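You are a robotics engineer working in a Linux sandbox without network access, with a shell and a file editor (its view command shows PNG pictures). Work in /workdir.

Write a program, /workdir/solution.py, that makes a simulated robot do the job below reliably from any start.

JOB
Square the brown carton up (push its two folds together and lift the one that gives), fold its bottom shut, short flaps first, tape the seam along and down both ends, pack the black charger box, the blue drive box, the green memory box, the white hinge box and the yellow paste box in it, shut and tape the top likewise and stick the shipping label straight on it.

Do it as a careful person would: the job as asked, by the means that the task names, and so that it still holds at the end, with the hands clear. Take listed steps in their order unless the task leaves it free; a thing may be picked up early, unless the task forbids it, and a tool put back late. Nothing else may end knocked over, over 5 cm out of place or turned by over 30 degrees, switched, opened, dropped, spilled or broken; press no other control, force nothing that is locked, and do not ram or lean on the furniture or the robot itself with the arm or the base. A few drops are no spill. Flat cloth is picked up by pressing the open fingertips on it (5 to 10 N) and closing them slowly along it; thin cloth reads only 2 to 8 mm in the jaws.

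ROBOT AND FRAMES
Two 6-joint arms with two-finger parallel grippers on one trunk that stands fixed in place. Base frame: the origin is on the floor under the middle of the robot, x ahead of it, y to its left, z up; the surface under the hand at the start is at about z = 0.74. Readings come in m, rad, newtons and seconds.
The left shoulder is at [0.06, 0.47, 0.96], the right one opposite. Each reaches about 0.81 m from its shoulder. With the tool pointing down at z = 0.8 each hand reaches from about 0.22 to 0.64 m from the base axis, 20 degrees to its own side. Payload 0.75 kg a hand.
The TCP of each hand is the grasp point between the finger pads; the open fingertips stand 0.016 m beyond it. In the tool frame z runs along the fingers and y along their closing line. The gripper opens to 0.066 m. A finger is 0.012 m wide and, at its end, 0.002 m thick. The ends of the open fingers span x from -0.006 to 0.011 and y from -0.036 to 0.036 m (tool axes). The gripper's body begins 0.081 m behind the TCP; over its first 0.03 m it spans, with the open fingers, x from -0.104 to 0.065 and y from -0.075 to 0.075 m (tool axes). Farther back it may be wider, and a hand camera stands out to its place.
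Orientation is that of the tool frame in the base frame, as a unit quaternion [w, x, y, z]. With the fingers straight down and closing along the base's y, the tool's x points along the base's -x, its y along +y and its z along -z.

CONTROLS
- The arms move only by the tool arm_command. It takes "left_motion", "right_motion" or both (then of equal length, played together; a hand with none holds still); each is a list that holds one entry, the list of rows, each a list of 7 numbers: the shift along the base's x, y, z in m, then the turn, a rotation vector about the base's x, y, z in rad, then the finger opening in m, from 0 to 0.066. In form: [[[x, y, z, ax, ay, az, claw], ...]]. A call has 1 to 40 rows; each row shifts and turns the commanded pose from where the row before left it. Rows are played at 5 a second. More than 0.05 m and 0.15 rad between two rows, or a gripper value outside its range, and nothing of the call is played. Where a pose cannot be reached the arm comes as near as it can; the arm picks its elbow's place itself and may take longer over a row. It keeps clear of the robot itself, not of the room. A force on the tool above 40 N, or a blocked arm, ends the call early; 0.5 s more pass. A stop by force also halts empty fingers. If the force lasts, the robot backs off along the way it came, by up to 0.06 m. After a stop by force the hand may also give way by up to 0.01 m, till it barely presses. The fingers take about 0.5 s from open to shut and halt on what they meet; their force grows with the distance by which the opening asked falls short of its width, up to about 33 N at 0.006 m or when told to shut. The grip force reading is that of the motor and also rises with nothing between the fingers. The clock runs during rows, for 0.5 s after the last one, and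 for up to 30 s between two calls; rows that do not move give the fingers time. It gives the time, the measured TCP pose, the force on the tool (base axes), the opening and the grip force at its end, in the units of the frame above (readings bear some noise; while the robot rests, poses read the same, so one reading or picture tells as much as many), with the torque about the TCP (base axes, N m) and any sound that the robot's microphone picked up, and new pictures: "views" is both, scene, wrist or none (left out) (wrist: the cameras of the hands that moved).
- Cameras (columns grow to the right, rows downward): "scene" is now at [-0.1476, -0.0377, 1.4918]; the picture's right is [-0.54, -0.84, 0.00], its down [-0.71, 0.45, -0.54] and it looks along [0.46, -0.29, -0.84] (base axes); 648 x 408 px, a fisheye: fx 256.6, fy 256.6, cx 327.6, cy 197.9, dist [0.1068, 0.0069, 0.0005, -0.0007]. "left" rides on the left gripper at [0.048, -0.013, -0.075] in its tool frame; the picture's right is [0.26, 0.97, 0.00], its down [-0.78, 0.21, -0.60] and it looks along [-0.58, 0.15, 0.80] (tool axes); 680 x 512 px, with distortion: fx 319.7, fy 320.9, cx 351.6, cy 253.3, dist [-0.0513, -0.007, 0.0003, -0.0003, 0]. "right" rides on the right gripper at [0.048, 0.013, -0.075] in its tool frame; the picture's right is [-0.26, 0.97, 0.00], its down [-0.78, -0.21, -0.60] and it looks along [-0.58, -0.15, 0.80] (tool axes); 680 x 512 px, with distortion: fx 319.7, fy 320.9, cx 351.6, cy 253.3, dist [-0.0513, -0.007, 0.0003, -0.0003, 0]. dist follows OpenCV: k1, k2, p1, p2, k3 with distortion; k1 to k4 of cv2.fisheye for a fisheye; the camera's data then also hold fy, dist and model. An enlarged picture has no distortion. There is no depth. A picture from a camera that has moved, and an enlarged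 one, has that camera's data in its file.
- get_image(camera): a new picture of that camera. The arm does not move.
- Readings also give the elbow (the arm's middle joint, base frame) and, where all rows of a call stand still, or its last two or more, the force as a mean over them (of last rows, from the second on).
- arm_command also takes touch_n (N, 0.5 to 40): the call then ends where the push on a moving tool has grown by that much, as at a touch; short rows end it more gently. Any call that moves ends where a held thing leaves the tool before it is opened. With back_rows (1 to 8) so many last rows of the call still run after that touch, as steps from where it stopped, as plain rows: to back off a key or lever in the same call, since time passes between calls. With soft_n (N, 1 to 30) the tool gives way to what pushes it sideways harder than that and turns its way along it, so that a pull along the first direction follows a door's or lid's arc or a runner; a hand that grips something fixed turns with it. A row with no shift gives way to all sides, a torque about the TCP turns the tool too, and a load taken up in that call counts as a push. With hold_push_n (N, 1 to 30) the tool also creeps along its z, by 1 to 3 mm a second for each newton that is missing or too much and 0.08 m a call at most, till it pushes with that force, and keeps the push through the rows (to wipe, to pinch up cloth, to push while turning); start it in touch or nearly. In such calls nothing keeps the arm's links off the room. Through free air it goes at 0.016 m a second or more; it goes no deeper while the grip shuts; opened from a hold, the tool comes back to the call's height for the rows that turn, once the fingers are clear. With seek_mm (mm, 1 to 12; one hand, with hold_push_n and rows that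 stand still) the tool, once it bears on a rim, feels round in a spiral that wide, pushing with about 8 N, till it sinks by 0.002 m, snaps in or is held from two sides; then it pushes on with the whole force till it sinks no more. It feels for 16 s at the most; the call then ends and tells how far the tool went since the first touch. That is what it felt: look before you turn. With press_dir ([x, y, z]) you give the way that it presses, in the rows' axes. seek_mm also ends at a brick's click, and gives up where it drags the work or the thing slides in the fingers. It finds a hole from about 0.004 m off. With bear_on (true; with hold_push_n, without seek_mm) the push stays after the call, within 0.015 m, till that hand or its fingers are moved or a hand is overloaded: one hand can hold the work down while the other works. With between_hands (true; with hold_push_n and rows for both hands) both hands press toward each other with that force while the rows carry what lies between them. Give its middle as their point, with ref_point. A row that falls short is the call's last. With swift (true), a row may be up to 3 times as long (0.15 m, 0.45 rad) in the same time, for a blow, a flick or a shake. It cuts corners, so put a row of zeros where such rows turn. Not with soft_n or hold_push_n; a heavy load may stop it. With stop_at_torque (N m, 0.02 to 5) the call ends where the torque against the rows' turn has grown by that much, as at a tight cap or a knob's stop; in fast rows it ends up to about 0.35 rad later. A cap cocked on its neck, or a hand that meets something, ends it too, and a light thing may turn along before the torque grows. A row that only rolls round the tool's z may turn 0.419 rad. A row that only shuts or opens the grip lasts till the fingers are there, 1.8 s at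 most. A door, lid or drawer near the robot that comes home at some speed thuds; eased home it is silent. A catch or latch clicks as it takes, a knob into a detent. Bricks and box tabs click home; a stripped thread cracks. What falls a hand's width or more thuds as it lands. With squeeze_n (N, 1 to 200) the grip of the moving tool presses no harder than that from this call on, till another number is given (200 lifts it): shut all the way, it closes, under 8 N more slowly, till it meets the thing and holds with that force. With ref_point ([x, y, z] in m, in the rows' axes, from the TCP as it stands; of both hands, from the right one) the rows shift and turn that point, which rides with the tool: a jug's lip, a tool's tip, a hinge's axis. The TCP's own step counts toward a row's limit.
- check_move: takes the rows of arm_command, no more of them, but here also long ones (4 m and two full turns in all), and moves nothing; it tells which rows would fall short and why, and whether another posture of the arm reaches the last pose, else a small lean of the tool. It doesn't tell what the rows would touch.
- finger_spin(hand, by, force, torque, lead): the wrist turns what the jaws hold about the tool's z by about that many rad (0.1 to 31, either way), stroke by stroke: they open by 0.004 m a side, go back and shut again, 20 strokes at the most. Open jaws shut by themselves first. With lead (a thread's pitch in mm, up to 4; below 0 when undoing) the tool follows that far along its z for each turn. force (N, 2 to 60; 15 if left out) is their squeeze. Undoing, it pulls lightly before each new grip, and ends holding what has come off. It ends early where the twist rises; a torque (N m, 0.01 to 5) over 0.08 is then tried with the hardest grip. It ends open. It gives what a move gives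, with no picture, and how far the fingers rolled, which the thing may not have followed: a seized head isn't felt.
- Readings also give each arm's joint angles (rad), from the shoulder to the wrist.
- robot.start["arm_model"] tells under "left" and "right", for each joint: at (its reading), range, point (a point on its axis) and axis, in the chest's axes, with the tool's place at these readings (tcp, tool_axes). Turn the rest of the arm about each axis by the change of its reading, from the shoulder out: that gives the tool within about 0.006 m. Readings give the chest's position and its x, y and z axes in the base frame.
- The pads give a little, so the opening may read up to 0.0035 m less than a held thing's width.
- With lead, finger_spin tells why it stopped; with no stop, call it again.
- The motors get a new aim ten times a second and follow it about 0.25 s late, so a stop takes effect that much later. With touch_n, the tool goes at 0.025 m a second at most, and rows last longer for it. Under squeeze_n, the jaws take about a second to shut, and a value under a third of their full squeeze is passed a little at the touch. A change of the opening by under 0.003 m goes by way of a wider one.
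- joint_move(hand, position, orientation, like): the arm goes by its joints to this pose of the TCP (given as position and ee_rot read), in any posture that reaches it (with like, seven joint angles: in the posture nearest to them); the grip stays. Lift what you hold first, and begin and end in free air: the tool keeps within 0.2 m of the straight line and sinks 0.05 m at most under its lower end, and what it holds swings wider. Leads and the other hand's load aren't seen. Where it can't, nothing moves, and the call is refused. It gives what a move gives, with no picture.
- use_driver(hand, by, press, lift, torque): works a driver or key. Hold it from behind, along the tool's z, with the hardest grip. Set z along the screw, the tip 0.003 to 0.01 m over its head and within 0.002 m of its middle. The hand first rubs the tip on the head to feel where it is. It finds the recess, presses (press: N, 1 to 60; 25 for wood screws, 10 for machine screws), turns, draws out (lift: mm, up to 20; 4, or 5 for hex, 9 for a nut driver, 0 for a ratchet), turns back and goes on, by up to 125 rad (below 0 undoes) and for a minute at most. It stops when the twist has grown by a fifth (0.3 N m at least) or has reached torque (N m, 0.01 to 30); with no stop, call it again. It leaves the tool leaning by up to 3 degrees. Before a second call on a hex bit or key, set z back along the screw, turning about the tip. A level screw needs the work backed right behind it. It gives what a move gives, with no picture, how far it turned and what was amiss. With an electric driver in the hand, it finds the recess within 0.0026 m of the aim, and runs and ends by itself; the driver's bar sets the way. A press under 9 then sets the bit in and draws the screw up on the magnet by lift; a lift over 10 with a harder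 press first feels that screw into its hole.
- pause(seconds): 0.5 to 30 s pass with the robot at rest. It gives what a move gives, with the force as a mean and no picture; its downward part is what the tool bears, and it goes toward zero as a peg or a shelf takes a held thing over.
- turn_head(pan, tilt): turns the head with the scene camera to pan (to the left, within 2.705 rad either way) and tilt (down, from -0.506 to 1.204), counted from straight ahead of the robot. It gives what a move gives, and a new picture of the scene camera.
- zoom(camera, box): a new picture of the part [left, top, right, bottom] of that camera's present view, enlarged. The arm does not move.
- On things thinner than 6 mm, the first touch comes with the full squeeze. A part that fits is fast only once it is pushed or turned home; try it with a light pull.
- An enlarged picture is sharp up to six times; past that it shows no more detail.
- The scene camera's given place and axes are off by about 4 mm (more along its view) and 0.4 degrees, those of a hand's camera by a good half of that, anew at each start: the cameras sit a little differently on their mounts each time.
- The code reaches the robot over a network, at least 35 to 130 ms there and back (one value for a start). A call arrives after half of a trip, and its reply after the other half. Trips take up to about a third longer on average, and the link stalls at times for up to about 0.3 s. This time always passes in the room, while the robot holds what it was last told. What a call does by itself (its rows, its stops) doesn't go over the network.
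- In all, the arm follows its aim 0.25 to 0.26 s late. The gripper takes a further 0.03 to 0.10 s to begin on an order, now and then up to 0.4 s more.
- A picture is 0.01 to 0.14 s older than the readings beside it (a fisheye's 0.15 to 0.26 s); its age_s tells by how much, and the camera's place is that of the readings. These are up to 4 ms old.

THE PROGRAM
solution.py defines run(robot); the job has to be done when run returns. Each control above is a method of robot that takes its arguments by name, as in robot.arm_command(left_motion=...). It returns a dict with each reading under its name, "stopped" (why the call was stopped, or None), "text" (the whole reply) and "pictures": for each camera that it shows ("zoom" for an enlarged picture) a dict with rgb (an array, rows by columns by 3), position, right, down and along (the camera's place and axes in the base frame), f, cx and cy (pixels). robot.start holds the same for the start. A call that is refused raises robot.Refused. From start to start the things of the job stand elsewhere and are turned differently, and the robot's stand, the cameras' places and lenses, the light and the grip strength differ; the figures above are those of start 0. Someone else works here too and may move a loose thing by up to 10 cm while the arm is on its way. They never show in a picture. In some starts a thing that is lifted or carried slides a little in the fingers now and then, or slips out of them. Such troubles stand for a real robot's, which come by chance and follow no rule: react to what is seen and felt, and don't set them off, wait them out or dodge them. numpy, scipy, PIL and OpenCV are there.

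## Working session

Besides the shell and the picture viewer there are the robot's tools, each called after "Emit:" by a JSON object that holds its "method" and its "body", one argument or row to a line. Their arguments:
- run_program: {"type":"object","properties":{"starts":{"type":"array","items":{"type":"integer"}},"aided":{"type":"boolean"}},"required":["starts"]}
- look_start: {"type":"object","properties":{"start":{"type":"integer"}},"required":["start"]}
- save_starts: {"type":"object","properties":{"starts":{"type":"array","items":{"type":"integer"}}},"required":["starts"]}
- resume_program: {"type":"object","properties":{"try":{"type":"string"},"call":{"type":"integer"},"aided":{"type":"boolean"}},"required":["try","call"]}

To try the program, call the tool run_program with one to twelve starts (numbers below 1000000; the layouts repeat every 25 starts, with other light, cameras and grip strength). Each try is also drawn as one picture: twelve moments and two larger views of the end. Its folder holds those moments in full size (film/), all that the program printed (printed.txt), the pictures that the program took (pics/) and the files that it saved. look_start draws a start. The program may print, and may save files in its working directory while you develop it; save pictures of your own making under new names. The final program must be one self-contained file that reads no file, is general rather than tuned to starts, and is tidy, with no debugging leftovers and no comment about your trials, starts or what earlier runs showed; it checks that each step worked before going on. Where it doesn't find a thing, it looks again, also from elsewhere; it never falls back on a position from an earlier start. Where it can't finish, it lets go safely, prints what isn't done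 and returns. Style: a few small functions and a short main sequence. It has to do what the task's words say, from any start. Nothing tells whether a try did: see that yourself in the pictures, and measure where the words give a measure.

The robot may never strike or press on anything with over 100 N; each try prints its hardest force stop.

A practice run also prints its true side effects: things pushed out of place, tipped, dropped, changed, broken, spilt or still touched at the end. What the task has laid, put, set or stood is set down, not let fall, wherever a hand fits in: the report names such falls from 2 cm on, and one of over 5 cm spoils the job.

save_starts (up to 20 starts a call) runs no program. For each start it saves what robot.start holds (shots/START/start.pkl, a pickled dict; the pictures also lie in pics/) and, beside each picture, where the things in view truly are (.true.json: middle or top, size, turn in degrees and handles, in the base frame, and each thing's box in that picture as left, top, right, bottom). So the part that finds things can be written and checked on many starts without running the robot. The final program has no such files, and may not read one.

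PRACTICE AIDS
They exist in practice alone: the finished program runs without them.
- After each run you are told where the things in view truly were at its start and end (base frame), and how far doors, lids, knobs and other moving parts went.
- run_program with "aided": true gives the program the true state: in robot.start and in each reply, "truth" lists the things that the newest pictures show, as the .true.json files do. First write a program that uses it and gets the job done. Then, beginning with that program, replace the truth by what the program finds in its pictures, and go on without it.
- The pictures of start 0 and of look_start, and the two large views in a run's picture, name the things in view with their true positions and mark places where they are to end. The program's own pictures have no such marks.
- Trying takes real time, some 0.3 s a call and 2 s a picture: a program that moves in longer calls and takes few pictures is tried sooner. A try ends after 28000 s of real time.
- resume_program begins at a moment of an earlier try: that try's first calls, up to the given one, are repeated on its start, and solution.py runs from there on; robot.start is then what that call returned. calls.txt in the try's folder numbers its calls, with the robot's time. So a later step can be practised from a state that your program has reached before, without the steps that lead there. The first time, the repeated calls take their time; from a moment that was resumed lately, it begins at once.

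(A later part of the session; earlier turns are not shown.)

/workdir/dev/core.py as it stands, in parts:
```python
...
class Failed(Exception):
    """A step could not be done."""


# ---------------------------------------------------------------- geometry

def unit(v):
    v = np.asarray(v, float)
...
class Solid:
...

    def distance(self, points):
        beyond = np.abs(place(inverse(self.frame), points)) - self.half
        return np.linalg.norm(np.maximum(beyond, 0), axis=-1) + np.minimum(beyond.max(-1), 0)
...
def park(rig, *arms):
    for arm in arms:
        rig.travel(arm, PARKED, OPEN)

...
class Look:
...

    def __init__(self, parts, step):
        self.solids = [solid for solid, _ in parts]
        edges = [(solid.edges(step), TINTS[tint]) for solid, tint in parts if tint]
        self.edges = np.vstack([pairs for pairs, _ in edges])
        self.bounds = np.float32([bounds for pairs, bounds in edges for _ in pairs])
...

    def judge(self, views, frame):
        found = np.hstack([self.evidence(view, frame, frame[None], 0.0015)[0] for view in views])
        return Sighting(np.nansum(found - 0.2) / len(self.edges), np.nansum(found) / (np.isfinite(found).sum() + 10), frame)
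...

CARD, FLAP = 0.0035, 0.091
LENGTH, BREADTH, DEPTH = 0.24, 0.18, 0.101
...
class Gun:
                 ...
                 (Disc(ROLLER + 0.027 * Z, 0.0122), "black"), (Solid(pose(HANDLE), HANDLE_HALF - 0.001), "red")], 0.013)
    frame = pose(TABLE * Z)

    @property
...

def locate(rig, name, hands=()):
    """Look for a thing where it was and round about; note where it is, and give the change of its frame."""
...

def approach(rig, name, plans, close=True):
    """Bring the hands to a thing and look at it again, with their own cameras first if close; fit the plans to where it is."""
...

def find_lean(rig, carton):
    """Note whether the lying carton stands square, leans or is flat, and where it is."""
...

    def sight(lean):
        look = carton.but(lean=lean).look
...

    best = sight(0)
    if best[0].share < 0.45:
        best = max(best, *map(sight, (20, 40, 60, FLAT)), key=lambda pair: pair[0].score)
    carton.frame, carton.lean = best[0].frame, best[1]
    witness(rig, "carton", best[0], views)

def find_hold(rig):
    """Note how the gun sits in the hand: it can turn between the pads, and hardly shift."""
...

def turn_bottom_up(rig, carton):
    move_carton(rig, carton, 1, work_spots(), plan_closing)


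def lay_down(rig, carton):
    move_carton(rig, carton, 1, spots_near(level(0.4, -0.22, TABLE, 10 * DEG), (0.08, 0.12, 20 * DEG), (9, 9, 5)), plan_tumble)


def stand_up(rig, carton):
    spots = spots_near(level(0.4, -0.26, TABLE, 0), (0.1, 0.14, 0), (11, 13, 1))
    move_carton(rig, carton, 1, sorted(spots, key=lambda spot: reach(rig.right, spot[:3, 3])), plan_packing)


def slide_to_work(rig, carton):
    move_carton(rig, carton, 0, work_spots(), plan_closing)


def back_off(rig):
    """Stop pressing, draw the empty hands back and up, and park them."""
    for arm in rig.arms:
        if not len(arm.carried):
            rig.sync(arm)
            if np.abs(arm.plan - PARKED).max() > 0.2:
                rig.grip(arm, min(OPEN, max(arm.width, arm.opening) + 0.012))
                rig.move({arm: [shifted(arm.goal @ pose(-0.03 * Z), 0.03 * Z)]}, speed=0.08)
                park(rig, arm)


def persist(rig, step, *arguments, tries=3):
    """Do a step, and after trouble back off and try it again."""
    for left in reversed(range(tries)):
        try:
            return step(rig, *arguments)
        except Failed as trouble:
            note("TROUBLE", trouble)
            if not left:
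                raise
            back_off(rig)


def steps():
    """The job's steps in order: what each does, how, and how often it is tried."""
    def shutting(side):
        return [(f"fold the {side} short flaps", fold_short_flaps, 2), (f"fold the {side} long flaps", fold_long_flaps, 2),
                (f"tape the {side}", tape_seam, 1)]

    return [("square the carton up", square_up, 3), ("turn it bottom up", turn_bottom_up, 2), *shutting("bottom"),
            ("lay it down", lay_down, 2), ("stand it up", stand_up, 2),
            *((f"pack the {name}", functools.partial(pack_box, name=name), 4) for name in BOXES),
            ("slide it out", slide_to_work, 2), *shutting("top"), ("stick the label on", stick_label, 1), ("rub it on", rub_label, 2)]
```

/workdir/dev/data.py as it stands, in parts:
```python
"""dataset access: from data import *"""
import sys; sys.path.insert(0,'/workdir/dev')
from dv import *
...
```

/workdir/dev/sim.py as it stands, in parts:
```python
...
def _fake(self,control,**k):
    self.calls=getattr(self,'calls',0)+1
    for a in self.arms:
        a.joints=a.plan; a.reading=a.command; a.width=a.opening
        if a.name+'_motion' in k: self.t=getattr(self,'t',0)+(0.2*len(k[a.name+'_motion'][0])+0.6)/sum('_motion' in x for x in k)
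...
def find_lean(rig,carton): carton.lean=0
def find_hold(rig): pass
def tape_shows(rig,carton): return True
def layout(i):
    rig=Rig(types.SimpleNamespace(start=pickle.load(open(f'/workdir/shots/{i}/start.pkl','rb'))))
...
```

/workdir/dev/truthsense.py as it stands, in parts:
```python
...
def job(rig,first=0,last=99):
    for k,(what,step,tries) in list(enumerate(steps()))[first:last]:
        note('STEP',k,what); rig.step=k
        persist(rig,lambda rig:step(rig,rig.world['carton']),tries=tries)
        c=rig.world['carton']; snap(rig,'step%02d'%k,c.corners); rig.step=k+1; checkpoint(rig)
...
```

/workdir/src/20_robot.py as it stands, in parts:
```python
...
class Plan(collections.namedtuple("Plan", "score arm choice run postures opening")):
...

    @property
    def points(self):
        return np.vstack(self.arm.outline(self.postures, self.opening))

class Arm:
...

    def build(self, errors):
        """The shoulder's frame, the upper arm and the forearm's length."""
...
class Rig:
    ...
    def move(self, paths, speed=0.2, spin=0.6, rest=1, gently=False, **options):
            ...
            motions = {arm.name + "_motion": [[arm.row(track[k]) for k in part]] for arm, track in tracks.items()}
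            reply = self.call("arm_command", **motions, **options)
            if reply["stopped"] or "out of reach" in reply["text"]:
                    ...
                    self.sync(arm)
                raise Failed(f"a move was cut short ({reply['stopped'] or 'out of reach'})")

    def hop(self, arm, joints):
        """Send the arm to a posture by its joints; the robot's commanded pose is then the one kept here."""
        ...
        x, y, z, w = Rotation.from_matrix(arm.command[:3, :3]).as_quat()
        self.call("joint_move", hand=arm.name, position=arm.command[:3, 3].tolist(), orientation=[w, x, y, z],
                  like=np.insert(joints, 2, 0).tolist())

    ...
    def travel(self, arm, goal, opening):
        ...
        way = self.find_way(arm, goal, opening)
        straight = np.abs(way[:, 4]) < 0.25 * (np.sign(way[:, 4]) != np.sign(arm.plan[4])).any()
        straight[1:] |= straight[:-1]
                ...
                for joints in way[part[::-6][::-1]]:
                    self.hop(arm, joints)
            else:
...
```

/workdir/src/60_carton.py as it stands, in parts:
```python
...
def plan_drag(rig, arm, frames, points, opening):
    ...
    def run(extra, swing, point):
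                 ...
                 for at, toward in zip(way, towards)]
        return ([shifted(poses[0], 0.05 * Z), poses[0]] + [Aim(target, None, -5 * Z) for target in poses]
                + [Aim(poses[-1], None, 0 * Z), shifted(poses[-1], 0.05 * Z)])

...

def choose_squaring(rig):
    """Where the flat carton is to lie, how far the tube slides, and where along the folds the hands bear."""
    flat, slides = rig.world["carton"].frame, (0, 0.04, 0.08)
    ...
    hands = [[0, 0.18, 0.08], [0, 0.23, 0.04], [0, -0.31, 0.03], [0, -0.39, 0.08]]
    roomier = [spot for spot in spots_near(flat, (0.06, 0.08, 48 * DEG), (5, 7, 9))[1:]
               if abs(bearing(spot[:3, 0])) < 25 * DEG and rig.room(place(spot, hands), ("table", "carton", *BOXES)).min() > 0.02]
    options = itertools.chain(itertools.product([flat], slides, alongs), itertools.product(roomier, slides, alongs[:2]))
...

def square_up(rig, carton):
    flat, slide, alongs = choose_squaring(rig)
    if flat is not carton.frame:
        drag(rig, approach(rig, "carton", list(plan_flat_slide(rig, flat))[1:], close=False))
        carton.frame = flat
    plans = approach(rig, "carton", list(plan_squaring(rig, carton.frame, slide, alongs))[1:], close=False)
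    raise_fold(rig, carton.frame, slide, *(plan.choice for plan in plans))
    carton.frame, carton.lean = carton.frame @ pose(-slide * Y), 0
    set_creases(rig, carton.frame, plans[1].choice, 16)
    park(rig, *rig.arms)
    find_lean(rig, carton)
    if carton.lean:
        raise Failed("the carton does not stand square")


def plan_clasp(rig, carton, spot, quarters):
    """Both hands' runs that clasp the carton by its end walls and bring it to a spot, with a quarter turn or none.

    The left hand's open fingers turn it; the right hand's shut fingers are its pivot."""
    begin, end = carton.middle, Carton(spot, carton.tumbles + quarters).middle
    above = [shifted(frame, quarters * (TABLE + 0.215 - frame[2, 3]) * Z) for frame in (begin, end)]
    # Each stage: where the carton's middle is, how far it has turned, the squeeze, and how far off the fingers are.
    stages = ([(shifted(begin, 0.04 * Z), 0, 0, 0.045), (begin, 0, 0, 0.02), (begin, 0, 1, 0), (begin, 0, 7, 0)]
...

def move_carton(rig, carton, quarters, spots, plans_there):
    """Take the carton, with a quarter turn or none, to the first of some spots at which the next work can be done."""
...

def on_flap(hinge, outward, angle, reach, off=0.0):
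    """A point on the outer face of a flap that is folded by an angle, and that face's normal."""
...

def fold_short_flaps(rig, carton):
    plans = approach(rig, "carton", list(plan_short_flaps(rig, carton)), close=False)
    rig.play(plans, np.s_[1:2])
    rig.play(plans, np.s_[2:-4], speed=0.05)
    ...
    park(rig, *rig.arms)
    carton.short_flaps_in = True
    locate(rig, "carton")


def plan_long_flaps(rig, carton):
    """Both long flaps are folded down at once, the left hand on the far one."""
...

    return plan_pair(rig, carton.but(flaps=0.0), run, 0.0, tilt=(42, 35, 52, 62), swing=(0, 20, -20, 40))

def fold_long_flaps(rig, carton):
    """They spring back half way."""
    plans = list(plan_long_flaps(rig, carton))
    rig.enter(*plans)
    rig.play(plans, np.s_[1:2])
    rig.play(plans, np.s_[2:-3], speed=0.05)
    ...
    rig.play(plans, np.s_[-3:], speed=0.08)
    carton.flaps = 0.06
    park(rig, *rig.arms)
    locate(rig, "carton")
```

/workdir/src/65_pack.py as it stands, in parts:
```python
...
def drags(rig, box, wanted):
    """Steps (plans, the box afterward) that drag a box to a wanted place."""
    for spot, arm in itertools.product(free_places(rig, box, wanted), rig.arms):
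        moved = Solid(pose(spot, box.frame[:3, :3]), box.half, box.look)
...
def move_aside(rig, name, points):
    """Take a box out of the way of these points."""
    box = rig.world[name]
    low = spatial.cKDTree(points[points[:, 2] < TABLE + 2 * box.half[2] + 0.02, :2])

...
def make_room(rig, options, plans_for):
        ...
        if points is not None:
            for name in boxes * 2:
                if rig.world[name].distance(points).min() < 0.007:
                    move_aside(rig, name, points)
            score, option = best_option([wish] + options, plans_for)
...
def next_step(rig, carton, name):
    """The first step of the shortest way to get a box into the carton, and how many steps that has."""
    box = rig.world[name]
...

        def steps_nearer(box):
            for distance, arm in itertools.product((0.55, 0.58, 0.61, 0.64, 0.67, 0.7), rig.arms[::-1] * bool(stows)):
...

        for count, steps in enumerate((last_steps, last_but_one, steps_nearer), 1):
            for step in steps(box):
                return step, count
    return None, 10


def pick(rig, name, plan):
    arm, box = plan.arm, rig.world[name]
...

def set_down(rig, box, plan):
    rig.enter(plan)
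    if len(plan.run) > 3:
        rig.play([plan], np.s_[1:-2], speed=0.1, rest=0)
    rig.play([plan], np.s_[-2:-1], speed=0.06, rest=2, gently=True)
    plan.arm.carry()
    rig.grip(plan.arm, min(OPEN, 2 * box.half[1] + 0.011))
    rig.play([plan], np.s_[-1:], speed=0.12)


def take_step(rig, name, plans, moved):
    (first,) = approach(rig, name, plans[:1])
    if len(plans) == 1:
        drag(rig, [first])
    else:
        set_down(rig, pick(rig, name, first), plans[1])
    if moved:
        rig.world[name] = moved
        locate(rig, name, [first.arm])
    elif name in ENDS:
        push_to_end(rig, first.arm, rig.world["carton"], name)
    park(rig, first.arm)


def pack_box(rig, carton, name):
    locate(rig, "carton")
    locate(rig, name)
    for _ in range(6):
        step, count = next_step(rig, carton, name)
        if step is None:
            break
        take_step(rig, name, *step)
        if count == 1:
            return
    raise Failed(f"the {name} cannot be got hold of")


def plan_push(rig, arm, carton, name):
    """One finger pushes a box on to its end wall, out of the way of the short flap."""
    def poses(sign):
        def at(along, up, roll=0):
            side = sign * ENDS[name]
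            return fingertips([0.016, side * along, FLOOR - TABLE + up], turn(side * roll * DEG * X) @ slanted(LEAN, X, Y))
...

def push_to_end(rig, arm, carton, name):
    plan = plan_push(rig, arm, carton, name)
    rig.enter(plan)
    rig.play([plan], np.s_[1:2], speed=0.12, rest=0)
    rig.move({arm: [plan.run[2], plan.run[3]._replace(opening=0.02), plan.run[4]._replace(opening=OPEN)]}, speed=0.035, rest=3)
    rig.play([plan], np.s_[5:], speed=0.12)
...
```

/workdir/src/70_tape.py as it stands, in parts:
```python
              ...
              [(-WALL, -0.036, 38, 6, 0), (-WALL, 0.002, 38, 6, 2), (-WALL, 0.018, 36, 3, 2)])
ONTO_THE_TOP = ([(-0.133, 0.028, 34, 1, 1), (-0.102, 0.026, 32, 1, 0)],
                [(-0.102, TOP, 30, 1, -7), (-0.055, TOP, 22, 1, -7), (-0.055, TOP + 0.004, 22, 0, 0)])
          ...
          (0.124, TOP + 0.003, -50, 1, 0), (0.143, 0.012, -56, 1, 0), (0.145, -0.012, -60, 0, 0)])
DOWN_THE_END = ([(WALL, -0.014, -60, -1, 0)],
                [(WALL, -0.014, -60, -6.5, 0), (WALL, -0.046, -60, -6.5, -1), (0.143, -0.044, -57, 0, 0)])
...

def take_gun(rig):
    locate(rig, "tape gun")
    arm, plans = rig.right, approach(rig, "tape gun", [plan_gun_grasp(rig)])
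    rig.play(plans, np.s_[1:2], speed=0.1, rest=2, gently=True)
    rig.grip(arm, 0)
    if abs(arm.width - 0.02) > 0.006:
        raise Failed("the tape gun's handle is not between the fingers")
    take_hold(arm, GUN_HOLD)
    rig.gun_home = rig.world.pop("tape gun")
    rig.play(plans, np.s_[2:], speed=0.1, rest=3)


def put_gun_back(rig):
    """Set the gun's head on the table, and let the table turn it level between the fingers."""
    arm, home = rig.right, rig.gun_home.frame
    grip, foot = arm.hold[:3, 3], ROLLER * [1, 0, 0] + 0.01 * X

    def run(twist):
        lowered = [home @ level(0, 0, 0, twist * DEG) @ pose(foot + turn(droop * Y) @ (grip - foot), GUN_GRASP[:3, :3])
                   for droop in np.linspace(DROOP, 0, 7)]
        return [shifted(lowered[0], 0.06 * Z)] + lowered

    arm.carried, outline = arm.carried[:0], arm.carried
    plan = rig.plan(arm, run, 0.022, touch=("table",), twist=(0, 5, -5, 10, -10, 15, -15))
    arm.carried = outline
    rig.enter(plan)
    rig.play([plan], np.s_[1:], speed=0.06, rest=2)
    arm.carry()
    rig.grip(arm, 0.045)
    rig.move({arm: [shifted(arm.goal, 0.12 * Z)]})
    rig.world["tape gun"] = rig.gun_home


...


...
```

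```bash
cd /workdir; cat > tmp/e2.py <<'E'
import sys; sys.path.insert(0,'/workdir/dev')
from ed import *
cut('40','''    @property
    def look(self):
        """Walls and flaps''','    def distance(self, points):\n        if self.hollow','''    def wall(self, number):
        """A wall in the carton's frame, with its x outward; the odd ones are the end walls."""
        begin, end = self.hinges[[number, (number + 1) % 4]]
        frame = inverse(self.frame) @ self.body @ level(*(begin + end) / 2, bearing(end - begin) - np.pi / 2)
        return Solid(frame @ pose(CARD / 2 * X), [CARD / 2, np.linalg.norm(end - begin) / 2 + CARD / 2, DEPTH / 2 - number % 2 * CARD])

    def flap(self, number, way, fold):
        """A wall's bottom flap (way 1) or top flap (way -1), folded by an angle."""
        wall = self.wall(number)
        hinge = wall.frame @ pose([-CARD / 2, 0, way * wall.half[2]], turn(-way * fold * Y))
        return Solid(hinge @ pose([CARD / 2, 0, way * FLAP / 2]), [CARD / 2, wall.half[1] - 0.006, FLAP / 2])

    @property
    def look(self):
        """Walls and flaps; flaps that stand ajar only hide."""
        parts = [(self.wall(number), "brown") for number in range(4)]
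        for number, (way, out) in itertools.product(range(4), zip((1, -1), self.ends)):
            out = CARD if number % 2 and self.short_flaps_in and way == 2 - self.tumbles else out
            parts.append((self.flap(number, way, np.arccos((out - CARD) / (FLAP - CARD))), None if CARD < out < FLAP else "brown"))
        return Look(parts, 0.022)

''')
E
python3 tmp/e2.py; python3 dev/build.py; cat dev/dv.py | head -20 | cut -c1-180
cat > tmp/v2.py <<'E'
import sys,re; sys.path.insert(0,'/workdir/dev')
from data import *
def folds(view,carton,numbers,others):
    way=2-carton.tumbles; A=np.arange(0,101,5); out=[]
    for n in numbers:
        sc=[]
        for a in A:
            f=carton.flap(n,way,a*DEG)
            look=Look([(f,'brown')]+[(carton.wall(k),None) for k in range(4)]+[(carton.flap(k,way,o*DEG),None) for k,o in others.items() if k!=n],0.008)
            keep_=place(inverse(f.frame),look.edges[:,0])[:,2]*way>-0.025
            look.edges,look.bounds=look.edges[keep_],look.bounds[keep_]
            e=look.evidence(view,carton.frame,carton.frame[None],0.003)[0]
            sc.append(np.nansum(e)/(np.isfinite(e).sum()+10))
        sc=np.array(sc); out.append('%d(%.2f/%.2f)'%(A[sc.argmax()],sc.max(),sc[np.abs(A-A[sc.argmax()])>20].max()))
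    return out
for d in sorted(glob.glob('/workdir/runs/070_start*')):
    res=[]
    for f in sorted(glob.glob(d+'/[0-9]*_step*.pkl')):
        k=int(f[-6:-4]); call=int(f.split('/')[-1][:3])
        if k not in(1,2,3,4,6,12,13,14,15): continue
        c=thaw(d+'/ck_%d.pkl'%call).world['carton']; v=unpack_view(thaw(f))
        k2={12:1,6:1,13:2,14:3,15:4}.get(k,k)
        r=folds(v,c,(1,3),{0:0,2:0}) if k2<=2 else []
        r+=folds(v,c,(0,2),dict.fromkeys((0,2),{1:0,2:0,3:53,4:90}[k2])) if k2>=2 else []
        res.append('%d:'%k+' '.join(r))
    print(d[-2:],*res)
E
python3 tmp/v2.py
```

```text
"""offline helpers: from dv import *"""
import sys,glob,json,pickle,builtins,os,types
_src=open('/workdir/dev/core.py').read()+open('/workdir/dev/harness.py').read()+open('/workdir/dev/truthsense.py').read()
exec(compile(_src,'core','exec'),globals())
def note(*a): print(*[round(x,4) if isinstance(x,float) else x for x in a])
def keep(*a): pass
def ld(pat):
    f=sorted(glob.glob('/workdir/runs/'+pat)); return thaw(f[-1])
def draw(v,pts,col=(255,0,255),im=None,closed=True):
    im=v.rgb.copy() if im is None else im
    cv2.polylines(im,[np.round(v.pixels(np.array(pts))*16).astype(np.int32)],closed,col,1,cv2.LINE_AA,4); return im
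def save(name,im,sc=1): cv2.imwrite('/workdir/tmp/%s.png'%name,cv2.resize(im,None,fx=sc,fy=sc,interpolation=cv2.INTER_CUBIC if sc>=1 else cv2.INTER_AREA)[...,::-1] if im.ndim==3 el
def tile(ims,cols):
    H=max(i.shape[0] for i in ims); W=max(i.shape[1] for i in ims); M=np.zeros((-(-len(ims)//cols)*H,cols*W,3),np.uint8)
    for k,i in enumerate(ims): M[k//cols*H:k//cols*H+i.shape[0],k%cols*W:k%cols*W+i.shape[1]]=i if i.ndim==3 else i[...,None]
    return M
def truth0(i):
    d={}
    for c in ['scene','left','right']:
        for t in json.load(open(f'/workdir/shots/{i%25}/pics/000_{c}.true.json'))['things']: d[t['name']]=t
10 1:0(0.60/0.27) 0(0.73/0.29) 2:90(0.66/0.33) 90(0.60/0.47) 0(0.63/0.24) 0(0.60/0.55) 3:50(0.59/0.55) 55(0.65/0.39) 4:30(0.31/0.26) 25(0.51/0.32) 6:0(0.53/0.27) 0(0.64/0.28) 12:0(0.50/0.39) 0(0.67/0.23) 13:85(0.62/0.30) 90(0.62/0.54) 0(0.61/0.48) 0(0.65/0.24) 14:55(0.60/0.36) 50(0.64/0.56) 15:65(0.32/0.27) 15(0.30/0.22)
12 1:0(0.51/0.31) 0(0.72/0.25) 2:90(0.64/0.32) 90(0.60/0.51) 0(0.65/0.24) 0(0.71/0.52) 3:50(0.61/0.48) 55(0.64/0.42)
14
18 1:0(0.55/0.28) 0(0.71/0.31) 2:95(0.65/0.29) 100(0.60/0.52) 0(0.64/0.20) 0(0.67/0.41) 3:55(0.63/0.46) 55(0.60/0.40)
19 1:0(0.56/0.33) 0(0.73/0.29) 2:90(0.67/0.35) 90(0.61/0.51) 0(0.64/0.24) 0(0.67/0.55) 3:50(0.61/0.55) 55(0.68/0.39)
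t2 1:0(0.58/0.29) 0(0.72/0.30) 2:90(0.67/0.35) 95(0.62/0.54) 0(0.59/0.23) 0(0.67/0.44) 3:70(0.58/0.50) 55(0.76/0.39) 4:15(0.33/0.21) 35(0.54/0.32) 6:0(0.50/0.32) 0(0.63/0.32) 12:0(0.54/0.40) 0(0.70/0.33) 13:85(0.59/0.34) 90(0.61/0.53) 0(0.68/0.47) 0(0.63/0.24) 14:55(0.57/0.37) 50(0.63/0.55)
20
21 1:0(0.54/0.29) 0(0.71/0.30) 2:90(0.66/0.34) 90(0.62/0.53) 0(0.65/0.23) 0(0.61/0.53) 3:40(0.56/0.20) 10(0.58/0.39)
24 1:0(0.62/0.32) 0(0.69/0.29) 2:90(0.64/0.43) 95(0.60/0.46) 0(0.69/0.23) 0(0.68/0.38) 3:50(0.61/0.50) 55(0.77/0.38) 4:10(0.27/0.25) 35(0.38/0.34) 6:0(0.58/0.29) 0(0.62/0.29)
t3 1:0(0.59/0.29) 0(0.71/0.29) 2:90(0.66/0.39) 90(0.59/0.49) 0(0.63/0.24) 0(0.65/0.48) 3:55(0.66/0.45) 55(0.68/0.43) 4:25(0.25/0.24) 30(0.56/0.34) 6:0(0.51/0.29) 0(0.63/0.30) 12:0(0.54/0.36) 0(0.70/0.20) 13:85(0.58/0.32) 90(0.61/0.49) 0(0.66/0.44) 0(0.65/0.26)
t5
t6 1:0(0.56/0.30) 0(0.73/0.30) 2:90(0.63/0.35) 90(0.57/0.52) 0(0.62/0.25) 0(0.58/0.49) 3:50(0.62/0.54) 55(0.62/0.38) 4:25(0.30/0.22) 30(0.42/0.40)
```

```bash
cd /workdir; cat > tmp/e3.py <<'E'
import sys; sys.path.insert(0,'/workdir/dev')
from ed import *
sub('10','''    """A step could not be done."""
''','''    """A step could not be done."""


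class Slipped(Failed):
    """A held thing has left the fingers."""
''')
sub('20','''                raise Failed(f"a move was cut short ({reply['stopped'] or 'out of reach'})")''',
'''                reason = reply["stopped"] or "out of reach"
                raise (Slipped if "left the tool" in reason else Failed)(f"a move was cut short ({reason})")''')
sub('20','''    def build(self, errors):''','''    @property
    def holds(self):
        """Whether the fingers are held apart by a load."""
        return len(self.carried) > 0 and self.width > self.opening + 0.003

    def build(self, errors):''')
# --- seeing flaps
sub('35','''    def __init__(self, parts, step):
        self.solids = [solid for solid, _ in parts]
        edges = [(solid.edges(step), TINTS[tint]) for solid, tint in parts if tint]
''','''    def __init__(self, parts, step, wanted=lambda pairs: pairs):
        self.solids = [solid for solid, _ in parts]
        edges = [(wanted(solid.edges(step)), TINTS[tint]) for solid, tint in parts if tint]
''')
sub('35','''    def judge(self, views, frame):
        found = np.hstack([self.evidence(view, frame, frame[None], 0.0015)[0] for view in views])''','''    def judge(self, views, frame, width=0.0015):
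        found = np.hstack([self.evidence(view, frame, frame[None], width)[0] for view in views])''')
sub('50','def find_hold(rig):','''def find_folds(rig, carton, numbers):
    """By how many degrees the upper flaps of these walls are folded."""
    way, views = 2 - carton.tumbles, [rig.survey(carton.but(flaps=FLAP).corners)]
    long_fold = np.arccos((carton.flaps - CARD) / (FLAP - CARD))

    def share(number, fold):
        flap = carton.flap(number, way, fold * DEG)
        others = [carton.wall(k) for k in range(4)] + [carton.flap(k, way, long_fold) for k in (0, 2) if k != number]
        off_hinge = lambda pairs: pairs[way * place(inverse(flap.frame), pairs[:, 0])[:, 2] > -0.025]
        return Look([(flap, "brown")] + [(other, None) for other in others], 0.008, off_hinge).judge(views, carton.frame, 0.003).share

    folds = [max(range(0, 101, 5), key=functools.partial(share, number)) for number in numbers]
    note("folds", folds, angles(rig))
    return folds


def find_hold(rig):''')
sub('50','''def approach(rig, name''','''def lose(rig, arm, name, thing, hold):
    """Note that a thing, which the hand had at this pose in the thing's frame, lies on the table under it."""
    held = arm.pose @ inverse(hold)
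    thing.frame = level(*held[:2, 3], thing.frame[2, 3], bearing(held[:3, 0]))
    rig.world[name] = thing
    arm.carry()


def approach(rig, name''')
sub('50','''    best = sight(0)
''','''    best = sight(0)
''')
# --- carton
sub('60','''        return ([shifted(poses[0], 0.05 * Z), poses[0]] + [Aim(target, None, -5 * Z) for target in poses]
''','''        push = 2.2 * unit(way[-1] - way[0]) - 5 * Z
        return ([shifted(poses[0], 0.05 * Z), poses[0]] + [Aim(target, None, push) for target in poses]
''')
sub('60','''def choose_squaring(rig):
''','''def choose_squaring(rig, dragging):
''')
sub('60','''    roomier = [spot for spot in spots_near(flat, (0.06, 0.08, 48 * DEG), (5, 7, 9))[1:]
''','''    roomier = [spot for spot in spots_near(flat, (0.06, 0.08, 48 * DEG), (5, 7, 9))[1:] * dragging
''')
cut('60','def square_up(','def plan_clasp','''def square_up(rig, carton):
    locate(rig, "carton")
    flat, slide, alongs = choose_squaring(rig, True)
    if flat is not carton.frame:
        drag(rig, approach(rig, "carton", list(plan_flat_slide(rig, flat))[1:], close=False))
        carton.frame = flat
        locate(rig, "carton")
        flat, slide, alongs = choose_squaring(rig, False)
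    plans = approach(rig, "carton", list(plan_squaring(rig, flat, slide, alongs))[1:], close=False)
    try:
        raise_fold(rig, carton.frame, slide, *(plan.choice for plan in plans))
        carton.frame, carton.lean = carton.frame @ pose(-slide * Y), 0
        set_creases(rig, carton.frame, plans[1].choice, 16)
    except Failed:
        back_off(rig)
    park(rig, *rig.arms)
    find_lean(rig, carton)
    if carton.lean:
        raise Failed("the carton does not stand square")


''')
cut('60','def move_carton(','def on_flap','''def move_carton(rig, carton, tumbles, spots, plans_there):
    """Take the carton, with a quarter turn if it lacks one, to the first of some spots at which the next work can be done."""
    quarters = tumbles - carton.tumbles
    locate(rig, "carton")

    def plans_for(spot):
        yield from plan_clasp(rig, carton, spot, quarters)
        yield from plans_there(rig, Carton(spot, tumbles))

    spot = make_room(rig, [spot for spot in spots if inside_zone(rig, place(spot, block(0, BODY))).min() > -0.02], plans_for)
    plans = approach(rig, "carton", list(plan_clasp(rig, carton, spot, quarters))[1:], close=False)
    try:
        for part, speed in ((np.s_[1:2], 0.15), (np.s_[2:4], 0.04), (np.s_[4:-4], 0.06 + 0.08 * quarters),
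                            (np.s_[-4:-2], 0.04), (np.s_[-2:], 0.1)):
            rig.play(plans, part, speed=speed)
    except Failed:
        back_off(rig)
    park(rig, *rig.arms)
    if not find_carton(rig, Carton(spot, tumbles), carton):
        raise Failed("the carton did not come along")


''')
sub('50','def find_lean(rig','''def find_carton(rig, expected, former):
    """Note whether the carton is as expected, or else as it was before."""
    views = [screened(rig, rig.survey(np.vstack([expected.corners, former.corners])), expected)]
    seen = expected.look.settle(views, expected.frame)
    rig.world["carton"] = expected
    witness(rig, "carton", seen, views)
    if seen.share < 0.45:
        sightings = [(sight(views, carton, 0.6), carton) for carton in (expected, former)]
        seen, rig.world["carton"] = max(sightings, key=lambda pair: pair[0].share)
    rig.world["carton"].frame = seen.frame
    if not sure(seen):
        locate(rig, "carton")
    return rig.world["carton"] is expected


def find_lean(rig''')
cut('50','def locate(','def lose(','''def sight(views, thing, swing):
    """The best sighting of a thing where it was, or else round about and turned by up to a swing."""
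    look, yaw = thing.look, bearing(thing.frame[:3, 0])
    best = look.settle(views, thing.frame)
    if best.share > 0.45:
        return best
    return max(best, *look.search(views, spots_round(thing.frame[:3, 3], 0.13), (yaw - swing, yaw + swing)), key=lambda seen: seen.score)


def locate(rig, name, hands=()):
    """Look for a thing, note where it is, and give the change of its frame."""
    thing = rig.world[name]
    for views in outlooks(rig, thing, hands):
        best = sight(views, thing, np.pi / 2 if name in BOXES else 0.6)
        witness(rig, name, best, views)
        if sure(best):
            change, thing.frame = best.frame @ inverse(thing.frame), best.frame
            return change
    raise Failed(f"the {name} is not to be seen")


''')
cut('50','    def sight(lean):','    carton.frame, carton.lean = best','''    def leaning(lean):
        shape = carton.but(lean=lean)
        shape.frame = shape.look.fit(views, carton.frame, [0.005, 0.016, 0, 0, 0, 0.05]).frame
        return sight(views, shape, 0.3), lean

    best = leaning(0)
    if best[0].share < 0.45:
        best = max(best, *map(leaning, (20, 40, 60, FLAT)), key=lambda pair: pair[0].score)
''')
sub('60','''    carton.short_flaps_in = True
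    locate(rig, "carton")
''','''    carton.short_flaps_in = True
    locate(rig, "carton")
    if min(find_folds(rig, carton, (1, 3))) < 60:
        raise Failed("a short flap still stands")
''')
sub('60','''def fold_short_flaps(rig, carton):
''','''def fold_short_flaps(rig, carton):
    locate(rig, "carton")
''')
sub('60','swing=(0, 20, -20, 40))','swing=(0, 20, 40))')
sub('60','''    plans = list(plan_long_flaps(rig, carton))
    rig.enter(*plans)
''','''    plans = approach(rig, "carton", list(plan_long_flaps(rig, carton)), close=False)
''')
sub('60','''    carton.flaps = 0.06
    park(rig, *rig.arms)
    locate(rig, "carton")''','''    carton.flaps = AJAR
    park(rig, *rig.arms)
    locate(rig, "carton")
    if min(find_folds(rig, carton, (0, 2))) < 35:
        carton.flaps = FLAP
        raise Failed("a long flap still stands")''')
sub('40','CARD, FLAP = 0.0035, 0.091','CARD, FLAP, AJAR = 0.0035, 0.091, 0.058')
# --- packing
sub('65','''    for spot, arm in itertools.product(free_places(rig, box, wanted), rig.arms):''','''    worth_while = lambda places: wanted(places) & (np.linalg.norm(places - box.middle, axis=1) > 0.015)
    for spot, arm in itertools.product(free_places(rig, box, worth_while), rig.arms):''')
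cut('65','def pick(rig','def pack_box','''def set_down(rig, box, plan):
    """A box that touches down early, or slips out on its last way down, is where it belongs."""
    arm = plan.arm
    rig.enter(plan)
    try:
        if len(plan.run) > 3:
            rig.play([plan], np.s_[1:-2], speed=0.1, rest=0)
        rig.play([plan], np.s_[-2:-1], speed=0.06, rest=2, gently=True)
    except Failed:
        if arm.holds and arm.pose[2, 3] > plan.run[-2].pose[2, 3] + 0.015:
            rig.move({arm: plan.run[:1]}, speed=0.1)
            raise
    arm.carry()
    rig.grip(arm, min(OPEN, 2 * box.half[1] + 0.011))
    rig.play([plan], np.s_[-1:], speed=0.12)


def carry_box(rig, name, take, put):
    """Pick a box up and set it down; after trouble it is put back, unless it has slipped out."""
    arm, box = take.arm, rig.world[name]
    rig.play([take], np.s_[1:2], speed=0.1, rest=2, gently=True)
    rig.grip(arm, 2 * box.half[1] - 0.008)
    if abs(arm.width - 2 * box.half[1] + 0.002) > 0.0045:
        raise Failed(f"the {name} is not between the fingers")
    hold = inverse(box.frame) @ arm.goal
    arm.carry(place(inverse(arm.goal), box.corners), arm.goal[2, :3], 1.0)
    del rig.world[name]
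    try:
        rig.play([take], np.s_[2:], speed=0.1)
        if not arm.holds:
            raise Slipped(f"the {name} has slipped out")
        set_down(rig, box, put)
    except Failed:
        if arm.holds:
            set_down(rig, box, take)
        if len(arm.carried) or arm.pose[2, 3] < take.run[0].pose[2, 3] + 0.02:
            lose(rig, arm, name, box, hold)
        raise


def take_step(rig, name, plans, moved):
    (first,) = approach(rig, name, plans[:1])
    if len(plans) == 1:
        drag(rig, [first])
    else:
        carry_box(rig, name, first, plans[1])
    if moved:
        rig.world[name] = moved
        locate(rig, name, [first.arm])
        park(rig, first.arm)


''')
cut('65','def pack_box','def plan_push','''def pack_box(rig, carton, name):
    for _ in range(8):
        if name not in rig.world:
            return park(rig, *rig.arms)
        locate(rig, "carton")
        locate(rig, name)
        step = next_step(rig, carton, name)
        if step is None:
            break
        take_step(rig, name, *step)
        if name not in rig.world:
            snap(rig, "stowed", arm=step[0][0].arm)
        if name not in rig.world and name in ENDS:
            push_to_end(rig, step[0][0].arm, carton, name)
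    raise Failed(f"the {name} cannot be got hold of")


''')
sub('65','''    """The first step of the shortest way to get a box into the carton, and how many steps that has."""''','''    """The first step of the shortest way to get a box into the carton."""''')
sub('65','''        for count, steps in enumerate((last_steps, last_but_one, steps_nearer), 1):
            for step in steps(box):
                return step, count
    return None, 10
''','''        return next(itertools.chain(last_steps(box), last_but_one(box), steps_nearer(box)), None)
''')
sub('65','''            for name in boxes * 2:
                if rig.world[name].distance(points).min() < 0.007:
                    move_aside(rig, name, points)''','''            for name in boxes * 2:
                if rig.world[name].distance(points).min() < 0.007:
                    persist(rig, move_aside, name, points)''')
sub('65','''    box = rig.world[name]
    low = spatial''','''    locate(rig, name)
    box = rig.world[name]
    low = spatial''')
E
python3 tmp/e3.py
```

```text
(no output)
```

```bash
cd /workdir; cat > tmp/e4.py <<'E'
import sys; sys.path.insert(0,'/workdir/dev')
from ed import *
cut('20','''            reply = self.call("arm_command", **motions, **options)''','    def hop(self','''            self.check(self.call("arm_command", **motions, **options), paths)

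    def check(self, reply, arms):
        """Go on only if a move ran to its end."""
        reason = reply["stopped"] or "out of reach" * ("out of reach" in reply["text"])
        if reason:
            for arm in arms:
                self.sync(arm)
            raise (Slipped if "left the tool" in reason else Failed)(f"a move was cut short ({reason})")

''')
sub('20','''        self.call("joint_move", hand=arm.name, position=arm.command[:3, 3].tolist(), orientation=[w, x, y, z],
                  like=np.insert(joints, 2, 0).tolist())''','''        return self.call("joint_move", hand=arm.name, position=arm.command[:3, 3].tolist(), orientation=[w, x, y, z],
                         like=np.insert(joints, 2, 0).tolist())''')
sub('20','                    self.hop(arm, joints)','                    self.check(self.hop(arm, joints), [arm])')
sub('20',"np.abs(way[:, 4]) < 0.25 * (np.sign(way[:, 4]) != np.sign(arm.plan[4])).any()","np.abs(way[:, 4]) < 0.2")
sub('30','''        rig.travel(arm, PARKED, OPEN)''','''        if np.abs(arm.plan - PARKED).max() > 0.01:
            rig.travel(arm, PARKED, OPEN)''')
cut('65','def set_down(','def plan_push','''def set_down(rig, box, plan):
    """A box that touches down early, or slips out on its last way down, is where it belongs."""
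    arm = plan.arm
    rig.enter(plan)
    if not arm.holds:
        raise Slipped("a box has slipped out")
    try:
        if len(plan.run) > 3:
            rig.play([plan], np.s_[1:-2], speed=0.1, rest=0)
        rig.play([plan], np.s_[-2:-1], speed=0.06, rest=2, gently=True)
    except Failed:
        if arm.holds and arm.pose[2, 3] > plan.run[-2].pose[2, 3] + 0.015:
            rig.move({arm: plan.run[:1]}, speed=0.1)
            raise
    arm.carry()
    rig.grip(arm, min(OPEN, 2 * box.half[1] + 0.011))


def carry_box(rig, name, take, put):
    """Pick a box up and set it down; after trouble it is put back, unless it has slipped out."""
    arm, box = take.arm, rig.world[name]
    rig.play([take], np.s_[1:2], speed=0.1, rest=2, gently=True)
    rig.grip(arm, 2 * box.half[1] - 0.008)
    if abs(arm.width - 2 * box.half[1] + 0.002) > 0.0045:
        raise Failed(f"the {name} is not between the fingers")
    hold = inverse(box.frame) @ arm.goal
    arm.carry(place(inverse(arm.goal), box.corners), arm.goal[2, :3], 1.0)
    del rig.world[name]
    try:
        rig.play([take], np.s_[2:], speed=0.1)
        set_down(rig, box, put)
    except Failed:
        if arm.holds:
            set_down(rig, box, take)
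        lose(rig, arm, name, box, hold)
        raise


def take_step(rig, name, plans, moved):
    """Drag or carry a box to where it is to be moved, or else into the carton."""
    (first,) = approach(rig, name, plans[:1])
    if len(plans) == 1:
        drag(rig, [first])
    else:
        carry_box(rig, name, first, plans[1])
    if moved:
        rig.world[name] = moved
    if len(plans) > 1:
        rig.play(plans[1:], np.s_[-1:], speed=0.12)
    if moved:
        locate(rig, name, [first.arm])
        park(rig, first.arm)
    else:
        snap(rig, "stowed", arm=first.arm)


def pack_box(rig, carton, name):
    for _ in range(8):
        if name not in rig.world or carton.distance(rig.world[name].middle) < -0.01:
            rig.world.pop(name, None)
            return
        park(rig, *rig.arms)
        locate(rig, "carton")
        locate(rig, name)
        step = next_step(rig, carton, name)
        if step is None:
            break
        take_step(rig, name, *step)
    raise Failed(f"the {name} cannot be got hold of")


''')
sub('65','''def push_to_end(rig, arm, carton, name):
    plan = plan_push(rig, arm, carton, name)
''','''def push_to_end(rig, carton, name):
    arms = sorted(rig.arms[::-1], key=lambda arm: -np.abs(arm.plan - PARKED).max().round(1))
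    plan = plan_push(rig, arms[0], carton, name)
    if not sound([plan]):
        park(rig, arms[0])
        plan = max(plan, plan_push(rig, arms[1], carton, name), key=lambda plan: plan.score)
''')
sub('65','rig.move({arm: [plan.run[2], plan.run[3]._replace','rig.move({plan.arm: [plan.run[2], plan.run[3]._replace')
sub('60','''    quarters = tumbles - carton.tumbles
    locate(rig, "carton")
''','''    quarters = tumbles - carton.tumbles
    park(rig, *rig.arms)
    locate(rig, "carton")
''')
# --- tape
cut('70','ONTO_THE_TOP = (','DOWN_THE_END = ','''ONTO_THE_TOP = ([(-0.133, 0.028, 32, 1, 1), (-0.104, 0.026, 18, 1, 0)],
                [(-0.104, TOP, 13, 1, -7), (-0.055, TOP, 10, 1, -7), (-0.055, TOP + 0.004, 10, 0, 0)])
ALONG = ([(-0.04, TOP + 0.004, 8, 0, 0)],
         [(-0.04, TOP, 8, 1, -7), (0.0, TOP, 0, 1, -7), (0.06, TOP, -22, 1, -7), (0.116, TOP, -45, 1, -7),
          (0.124, TOP + 0.003, -50, 1, 0), (0.143, 0.012, -56, 1, 0), (0.145, -0.012, -60, 0, 0)])
''')
cut('70','def take_gun(','def plan_over','''def take_gun(rig):
    """The gun belongs where it is taken from, unless it came to lie there by slipping out."""
    locate(rig, "tape gun")
    arm, gun, plans = rig.right, rig.world["tape gun"], approach(rig, "tape gun", [plan_gun_grasp(rig)])
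    rig.play(plans, np.s_[1:2], speed=0.1, rest=2, gently=True)
    rig.grip(arm, 0)
    if abs(arm.width - 0.02) > 0.006:
        raise Failed("the tape gun's handle is not between the fingers")
    take_hold(arm, GUN_HOLD)
    rig.gun, gun.home = rig.world.pop("tape gun"), gun.frame if gun.home is None else gun.home
    rig.play(plans, np.s_[2:], speed=0.1, rest=3)


def lower_gun(rig):
    """Set the gun's head on the table, and let the table turn it level between the fingers."""
    arm, foot = rig.right, ROLLER * [1, 0, 0] + 0.01 * X
    grips = np.linspace(GUN_HOLD[:3, 3], GUN_GRASP[:3, 3] + 0.002 * Z, 7) + (arm.hold - GUN_HOLD)[:3, 3] * [1, 1, 0]

    def run(twist):
        lowered = [rig.gun.home @ level(0, 0, 0, twist * DEG) @ pose(foot + turn(droop * Y) @ (grip - foot), GUN_GRASP[:3, :3])
                   for droop, grip in zip(np.linspace(DROOP, 0, 7), grips)]
        return [shifted(lowered[0], 0.06 * Z)] + lowered

    arm.carried, outline = arm.carried[:0], arm.carried
    plan = rig.plan(arm, run, 0.022, touch=("table",), twist=(0, 5, -5, 10, -10, 15, -15))
    arm.carried = outline
    rig.enter(plan)
    with contextlib.suppress(Failed):
        rig.play([plan], np.s_[1:], speed=0.06, rest=2)


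def put_gun_back(rig):
    """Lay the gun where it belongs, and see that it lies there."""
    arm, gun = rig.right, rig.gun
    if not len(arm.carried):
        take_gun(rig)
    if arm.holds:
        lower_gun(rig)
    lose(rig, arm, "tape gun", gun, arm.hold if arm.pose[2, 3] > TABLE + 0.05 else GUN_GRASP)
    rig.grip(arm, 0.045)
    rig.move({arm: [shifted(arm.goal, 0.12 * Z)]})
    park(rig, *rig.arms)
    locate(rig, "tape gun")
    astray = gap(gun.home, gun.frame)
    if np.linalg.norm(astray[:3]) > 0.025 or abs(astray[5]) > 20 * DEG:
        raise Failed("the tape gun does not lie where it belongs")
    gun.home = None


''')
sub('40','''    frame = pose(TABLE * Z)
''','''    frame, home = pose(TABLE * Z), None
''')
sub('70','at(0.03, 6), at(0.005, 17),','at(0.03, 6), at(0.005, 20),')
sub('70','at(0.005, 18), at(0.005, 0)','at(0.005, 24), at(0.005, 0)')
sub('70','for share in (1, 1.2, 1.4):\n        harder = [(y, z, lean, share * along, share * up) for y, z, lean, along, up in way]\n        heard += roll(rig, carton, harder[:1], 0.03)\n        if "rip" in heard:\n            break\n    rolled = roll(rig, carton, harder[1:], 0.04)',
'''harder = lambda share: [(y, z, lean, share * along, share * up) for y, z, lean, along, up in way]
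    for share in (0.9, 1.15, 1.4, 1.7, 2):
        heard += roll(rig, carton, harder(share)[:1], 0.03)
        if "rip" in heard:
            break
    rolled = roll(rig, carton, harder(share + 0.15), 0.04)''')
cut('70','def tape_seam(',None,'''def brace(rig, carton, sideways):
    """Let the left hand, as it bears on the carton, push along it against the roller."""
    rig.move({rig.left: [Aim(push=rig.left.push * Z + sideways * carton.lid[:3, 1])]})


def lay_strip(rig, carton):
    """Roll one strip up the right end wall, along the seam and down the left end wall, and cut it."""
    first, shut, _ = plan_taping(rig, carton)
    rig.enter(first, shut)
    rig.play([shut], np.s_[1:4], speed=0.05, rest=2)
    carton.flaps = CARD
    locate(rig, "carton")
    brace(rig, carton, -3)
    laid = [lay_tape(rig, carton, stroke) for stroke in (UP_THE_END, ONTO_THE_TOP)]
    rig.play([shut], np.s_[4:], speed=0.1)
    down = plan_hold_down(rig, carton, plan_roller(rig, carton, STROKES[11:], onward=True))
    rig.enter(down)
    rig.play([down], np.s_[1:3], speed=0.05)
    locate(rig, "carton")
    laid.append(lay_tape(rig, carton, ALONG))
    brace(rig, carton, 4)
    laid.append(lay_tape(rig, carton, DOWN_THE_END))
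    brace(rig, carton, 0)
    roll(rig, carton, CUT, 0.07)
    note("laid", laid)
    rig.play([down], np.s_[3:], speed=0.1)


def tape_seam(rig, carton):
    try:
        take_gun(rig)
        locate(rig, "carton")
        lay_strip(rig, carton)
    except Failed:
        back_off(rig)
        raise
    finally:
        if "tape gun" not in rig.world:
            persist(rig, put_gun_back)
    locate(rig, "carton")
    tape_shows(rig, carton)
''')
cut('90','def turn_bottom_up','def steps','''def turn_bottom_up(rig, carton):
    move_carton(rig, carton, 1, work_spots(), plan_closing)


def lay_down(rig, carton):
    move_carton(rig, carton, 2, spots_near(level(0.4, -0.22, TABLE, 10 * DEG), (0.08, 0.12, 20 * DEG), (9, 9, 5)), plan_tumble)


def stand_up(rig, carton):
    spots = spots_near(level(0.4, -0.26, TABLE, 0), (0.1, 0.14, 0), (11, 13, 1))
    move_carton(rig, carton, 3, sorted(spots, key=lambda spot: reach(rig.right, spot[:3, 3])), plan_packing)


def slide_to_work(rig, carton):
    move_carton(rig, carton, 3, work_spots(), plan_closing)


def back_off(rig):
    """Stop pressing and lift the hands; draw the empty ones back and park them."""
    busy = [arm for arm in rig.arms if np.abs(arm.joints - PARKED).max() > 0.2]
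    for arm in busy:
        rig.sync(arm)
    for arm in busy:
        if len(arm.carried):
            rig.move({arm: [shifted(arm.goal, 0.1 * Z)]}, speed=0.08)
        else:
            rig.grip(arm, min(OPEN, max(arm.width, arm.opening) + 0.012))
            rig.move({arm: [shifted(arm.goal @ pose(-0.03 * Z), 0.03 * Z)]}, speed=0.08)
    park(rig, *(arm for arm in busy if not len(arm.carried)))


def persist(rig, step, *arguments, tries=4):
    """Do a step, and after trouble back off and try it again."""
    for left in reversed(range(tries)):
        try:
            return step(rig, *arguments)
        except Failed as trouble:
            note("TROUBLE", trouble)
            if not left:
                raise
            with contextlib.suppress(Failed):
                back_off(rig)


''')
cut('90','def steps',None,'''def steps():
    """The job's steps in order: what each does, and how."""
    def shutting(side):
        return [(f"fold the {side} short flaps", fold_short_flaps), (f"fold the {side} long flaps", fold_long_flaps),
                (f"tape the {side}", tape_seam)]

    packing = [(what, functools.partial(step, name=name)) for name in BOXES for what, step in
               [(f"pack the {name}", pack_box), (f"push the {name} to its end", push_to_end)][:1 + (name in ENDS)]]
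    return [("square the carton up", square_up), ("turn it bottom up", turn_bottom_up), *shutting("bottom"),
            ("lay it down", lay_down), ("stand it up", stand_up), *packing, ("slide it out", slide_to_work),
            *shutting("top"), ("stick the label on", stick_label), ("rub the label on", rub_label)]
''')
sub('dev/truthsense.py','for k,(what,step,tries) in','for k,(what,step) in')
sub('dev/truthsense.py',",tries=tries)",")")
sub('tmp/t9.py','for k,(what,step,tries) in','for k,(what,step) in')
sub('dev/sim.py','def find_hold(rig): pass','''def find_hold(rig): pass
def find_folds(rig,carton,numbers): return [90]
def find_carton(rig,expected,former): rig.world['carton']=expected; return True''')
sub('dev/sim.py','''    for a in self.arms:
        a.joints=a.plan; a.reading=a.command; a.width=a.opening''','''    for a in self.arms:
        a.joints=a.plan; a.reading=a.command; a.width=a.opening+(0 if not len(a.carried) else .02 if a.opening==0 else .006)''')
E
python3 tmp/e4.py; python3 dev/build.py; grep -n "step" dev/truthsense.py; time dev/both.sh tmp/t9.py
```

```text
43:    for k,(what,step) in list(enumerate(steps()))[first:last]:
44:        note('STEP',k,what); rig.step=k
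45:        persist(rig,lambda rig:step(rig,rig.world['carton']))
46:        c=rig.world['carton']; snap(rig,'step%02d'%k,c.corners); rig.step=k+1; checkpoint(rig)
50:        note(traceback.format_exc()); print('ERR step',getattr(_RIG,'step',-1),'call',getattr(_RIG,'calls',0),str(e)[:100],[f.name for f in traceback.extract_tb(e.__traceback__)][-4:])
Still running in the background as job /tmp/bash_jobs.1000/2452d542eea7 (pid 12480).
```

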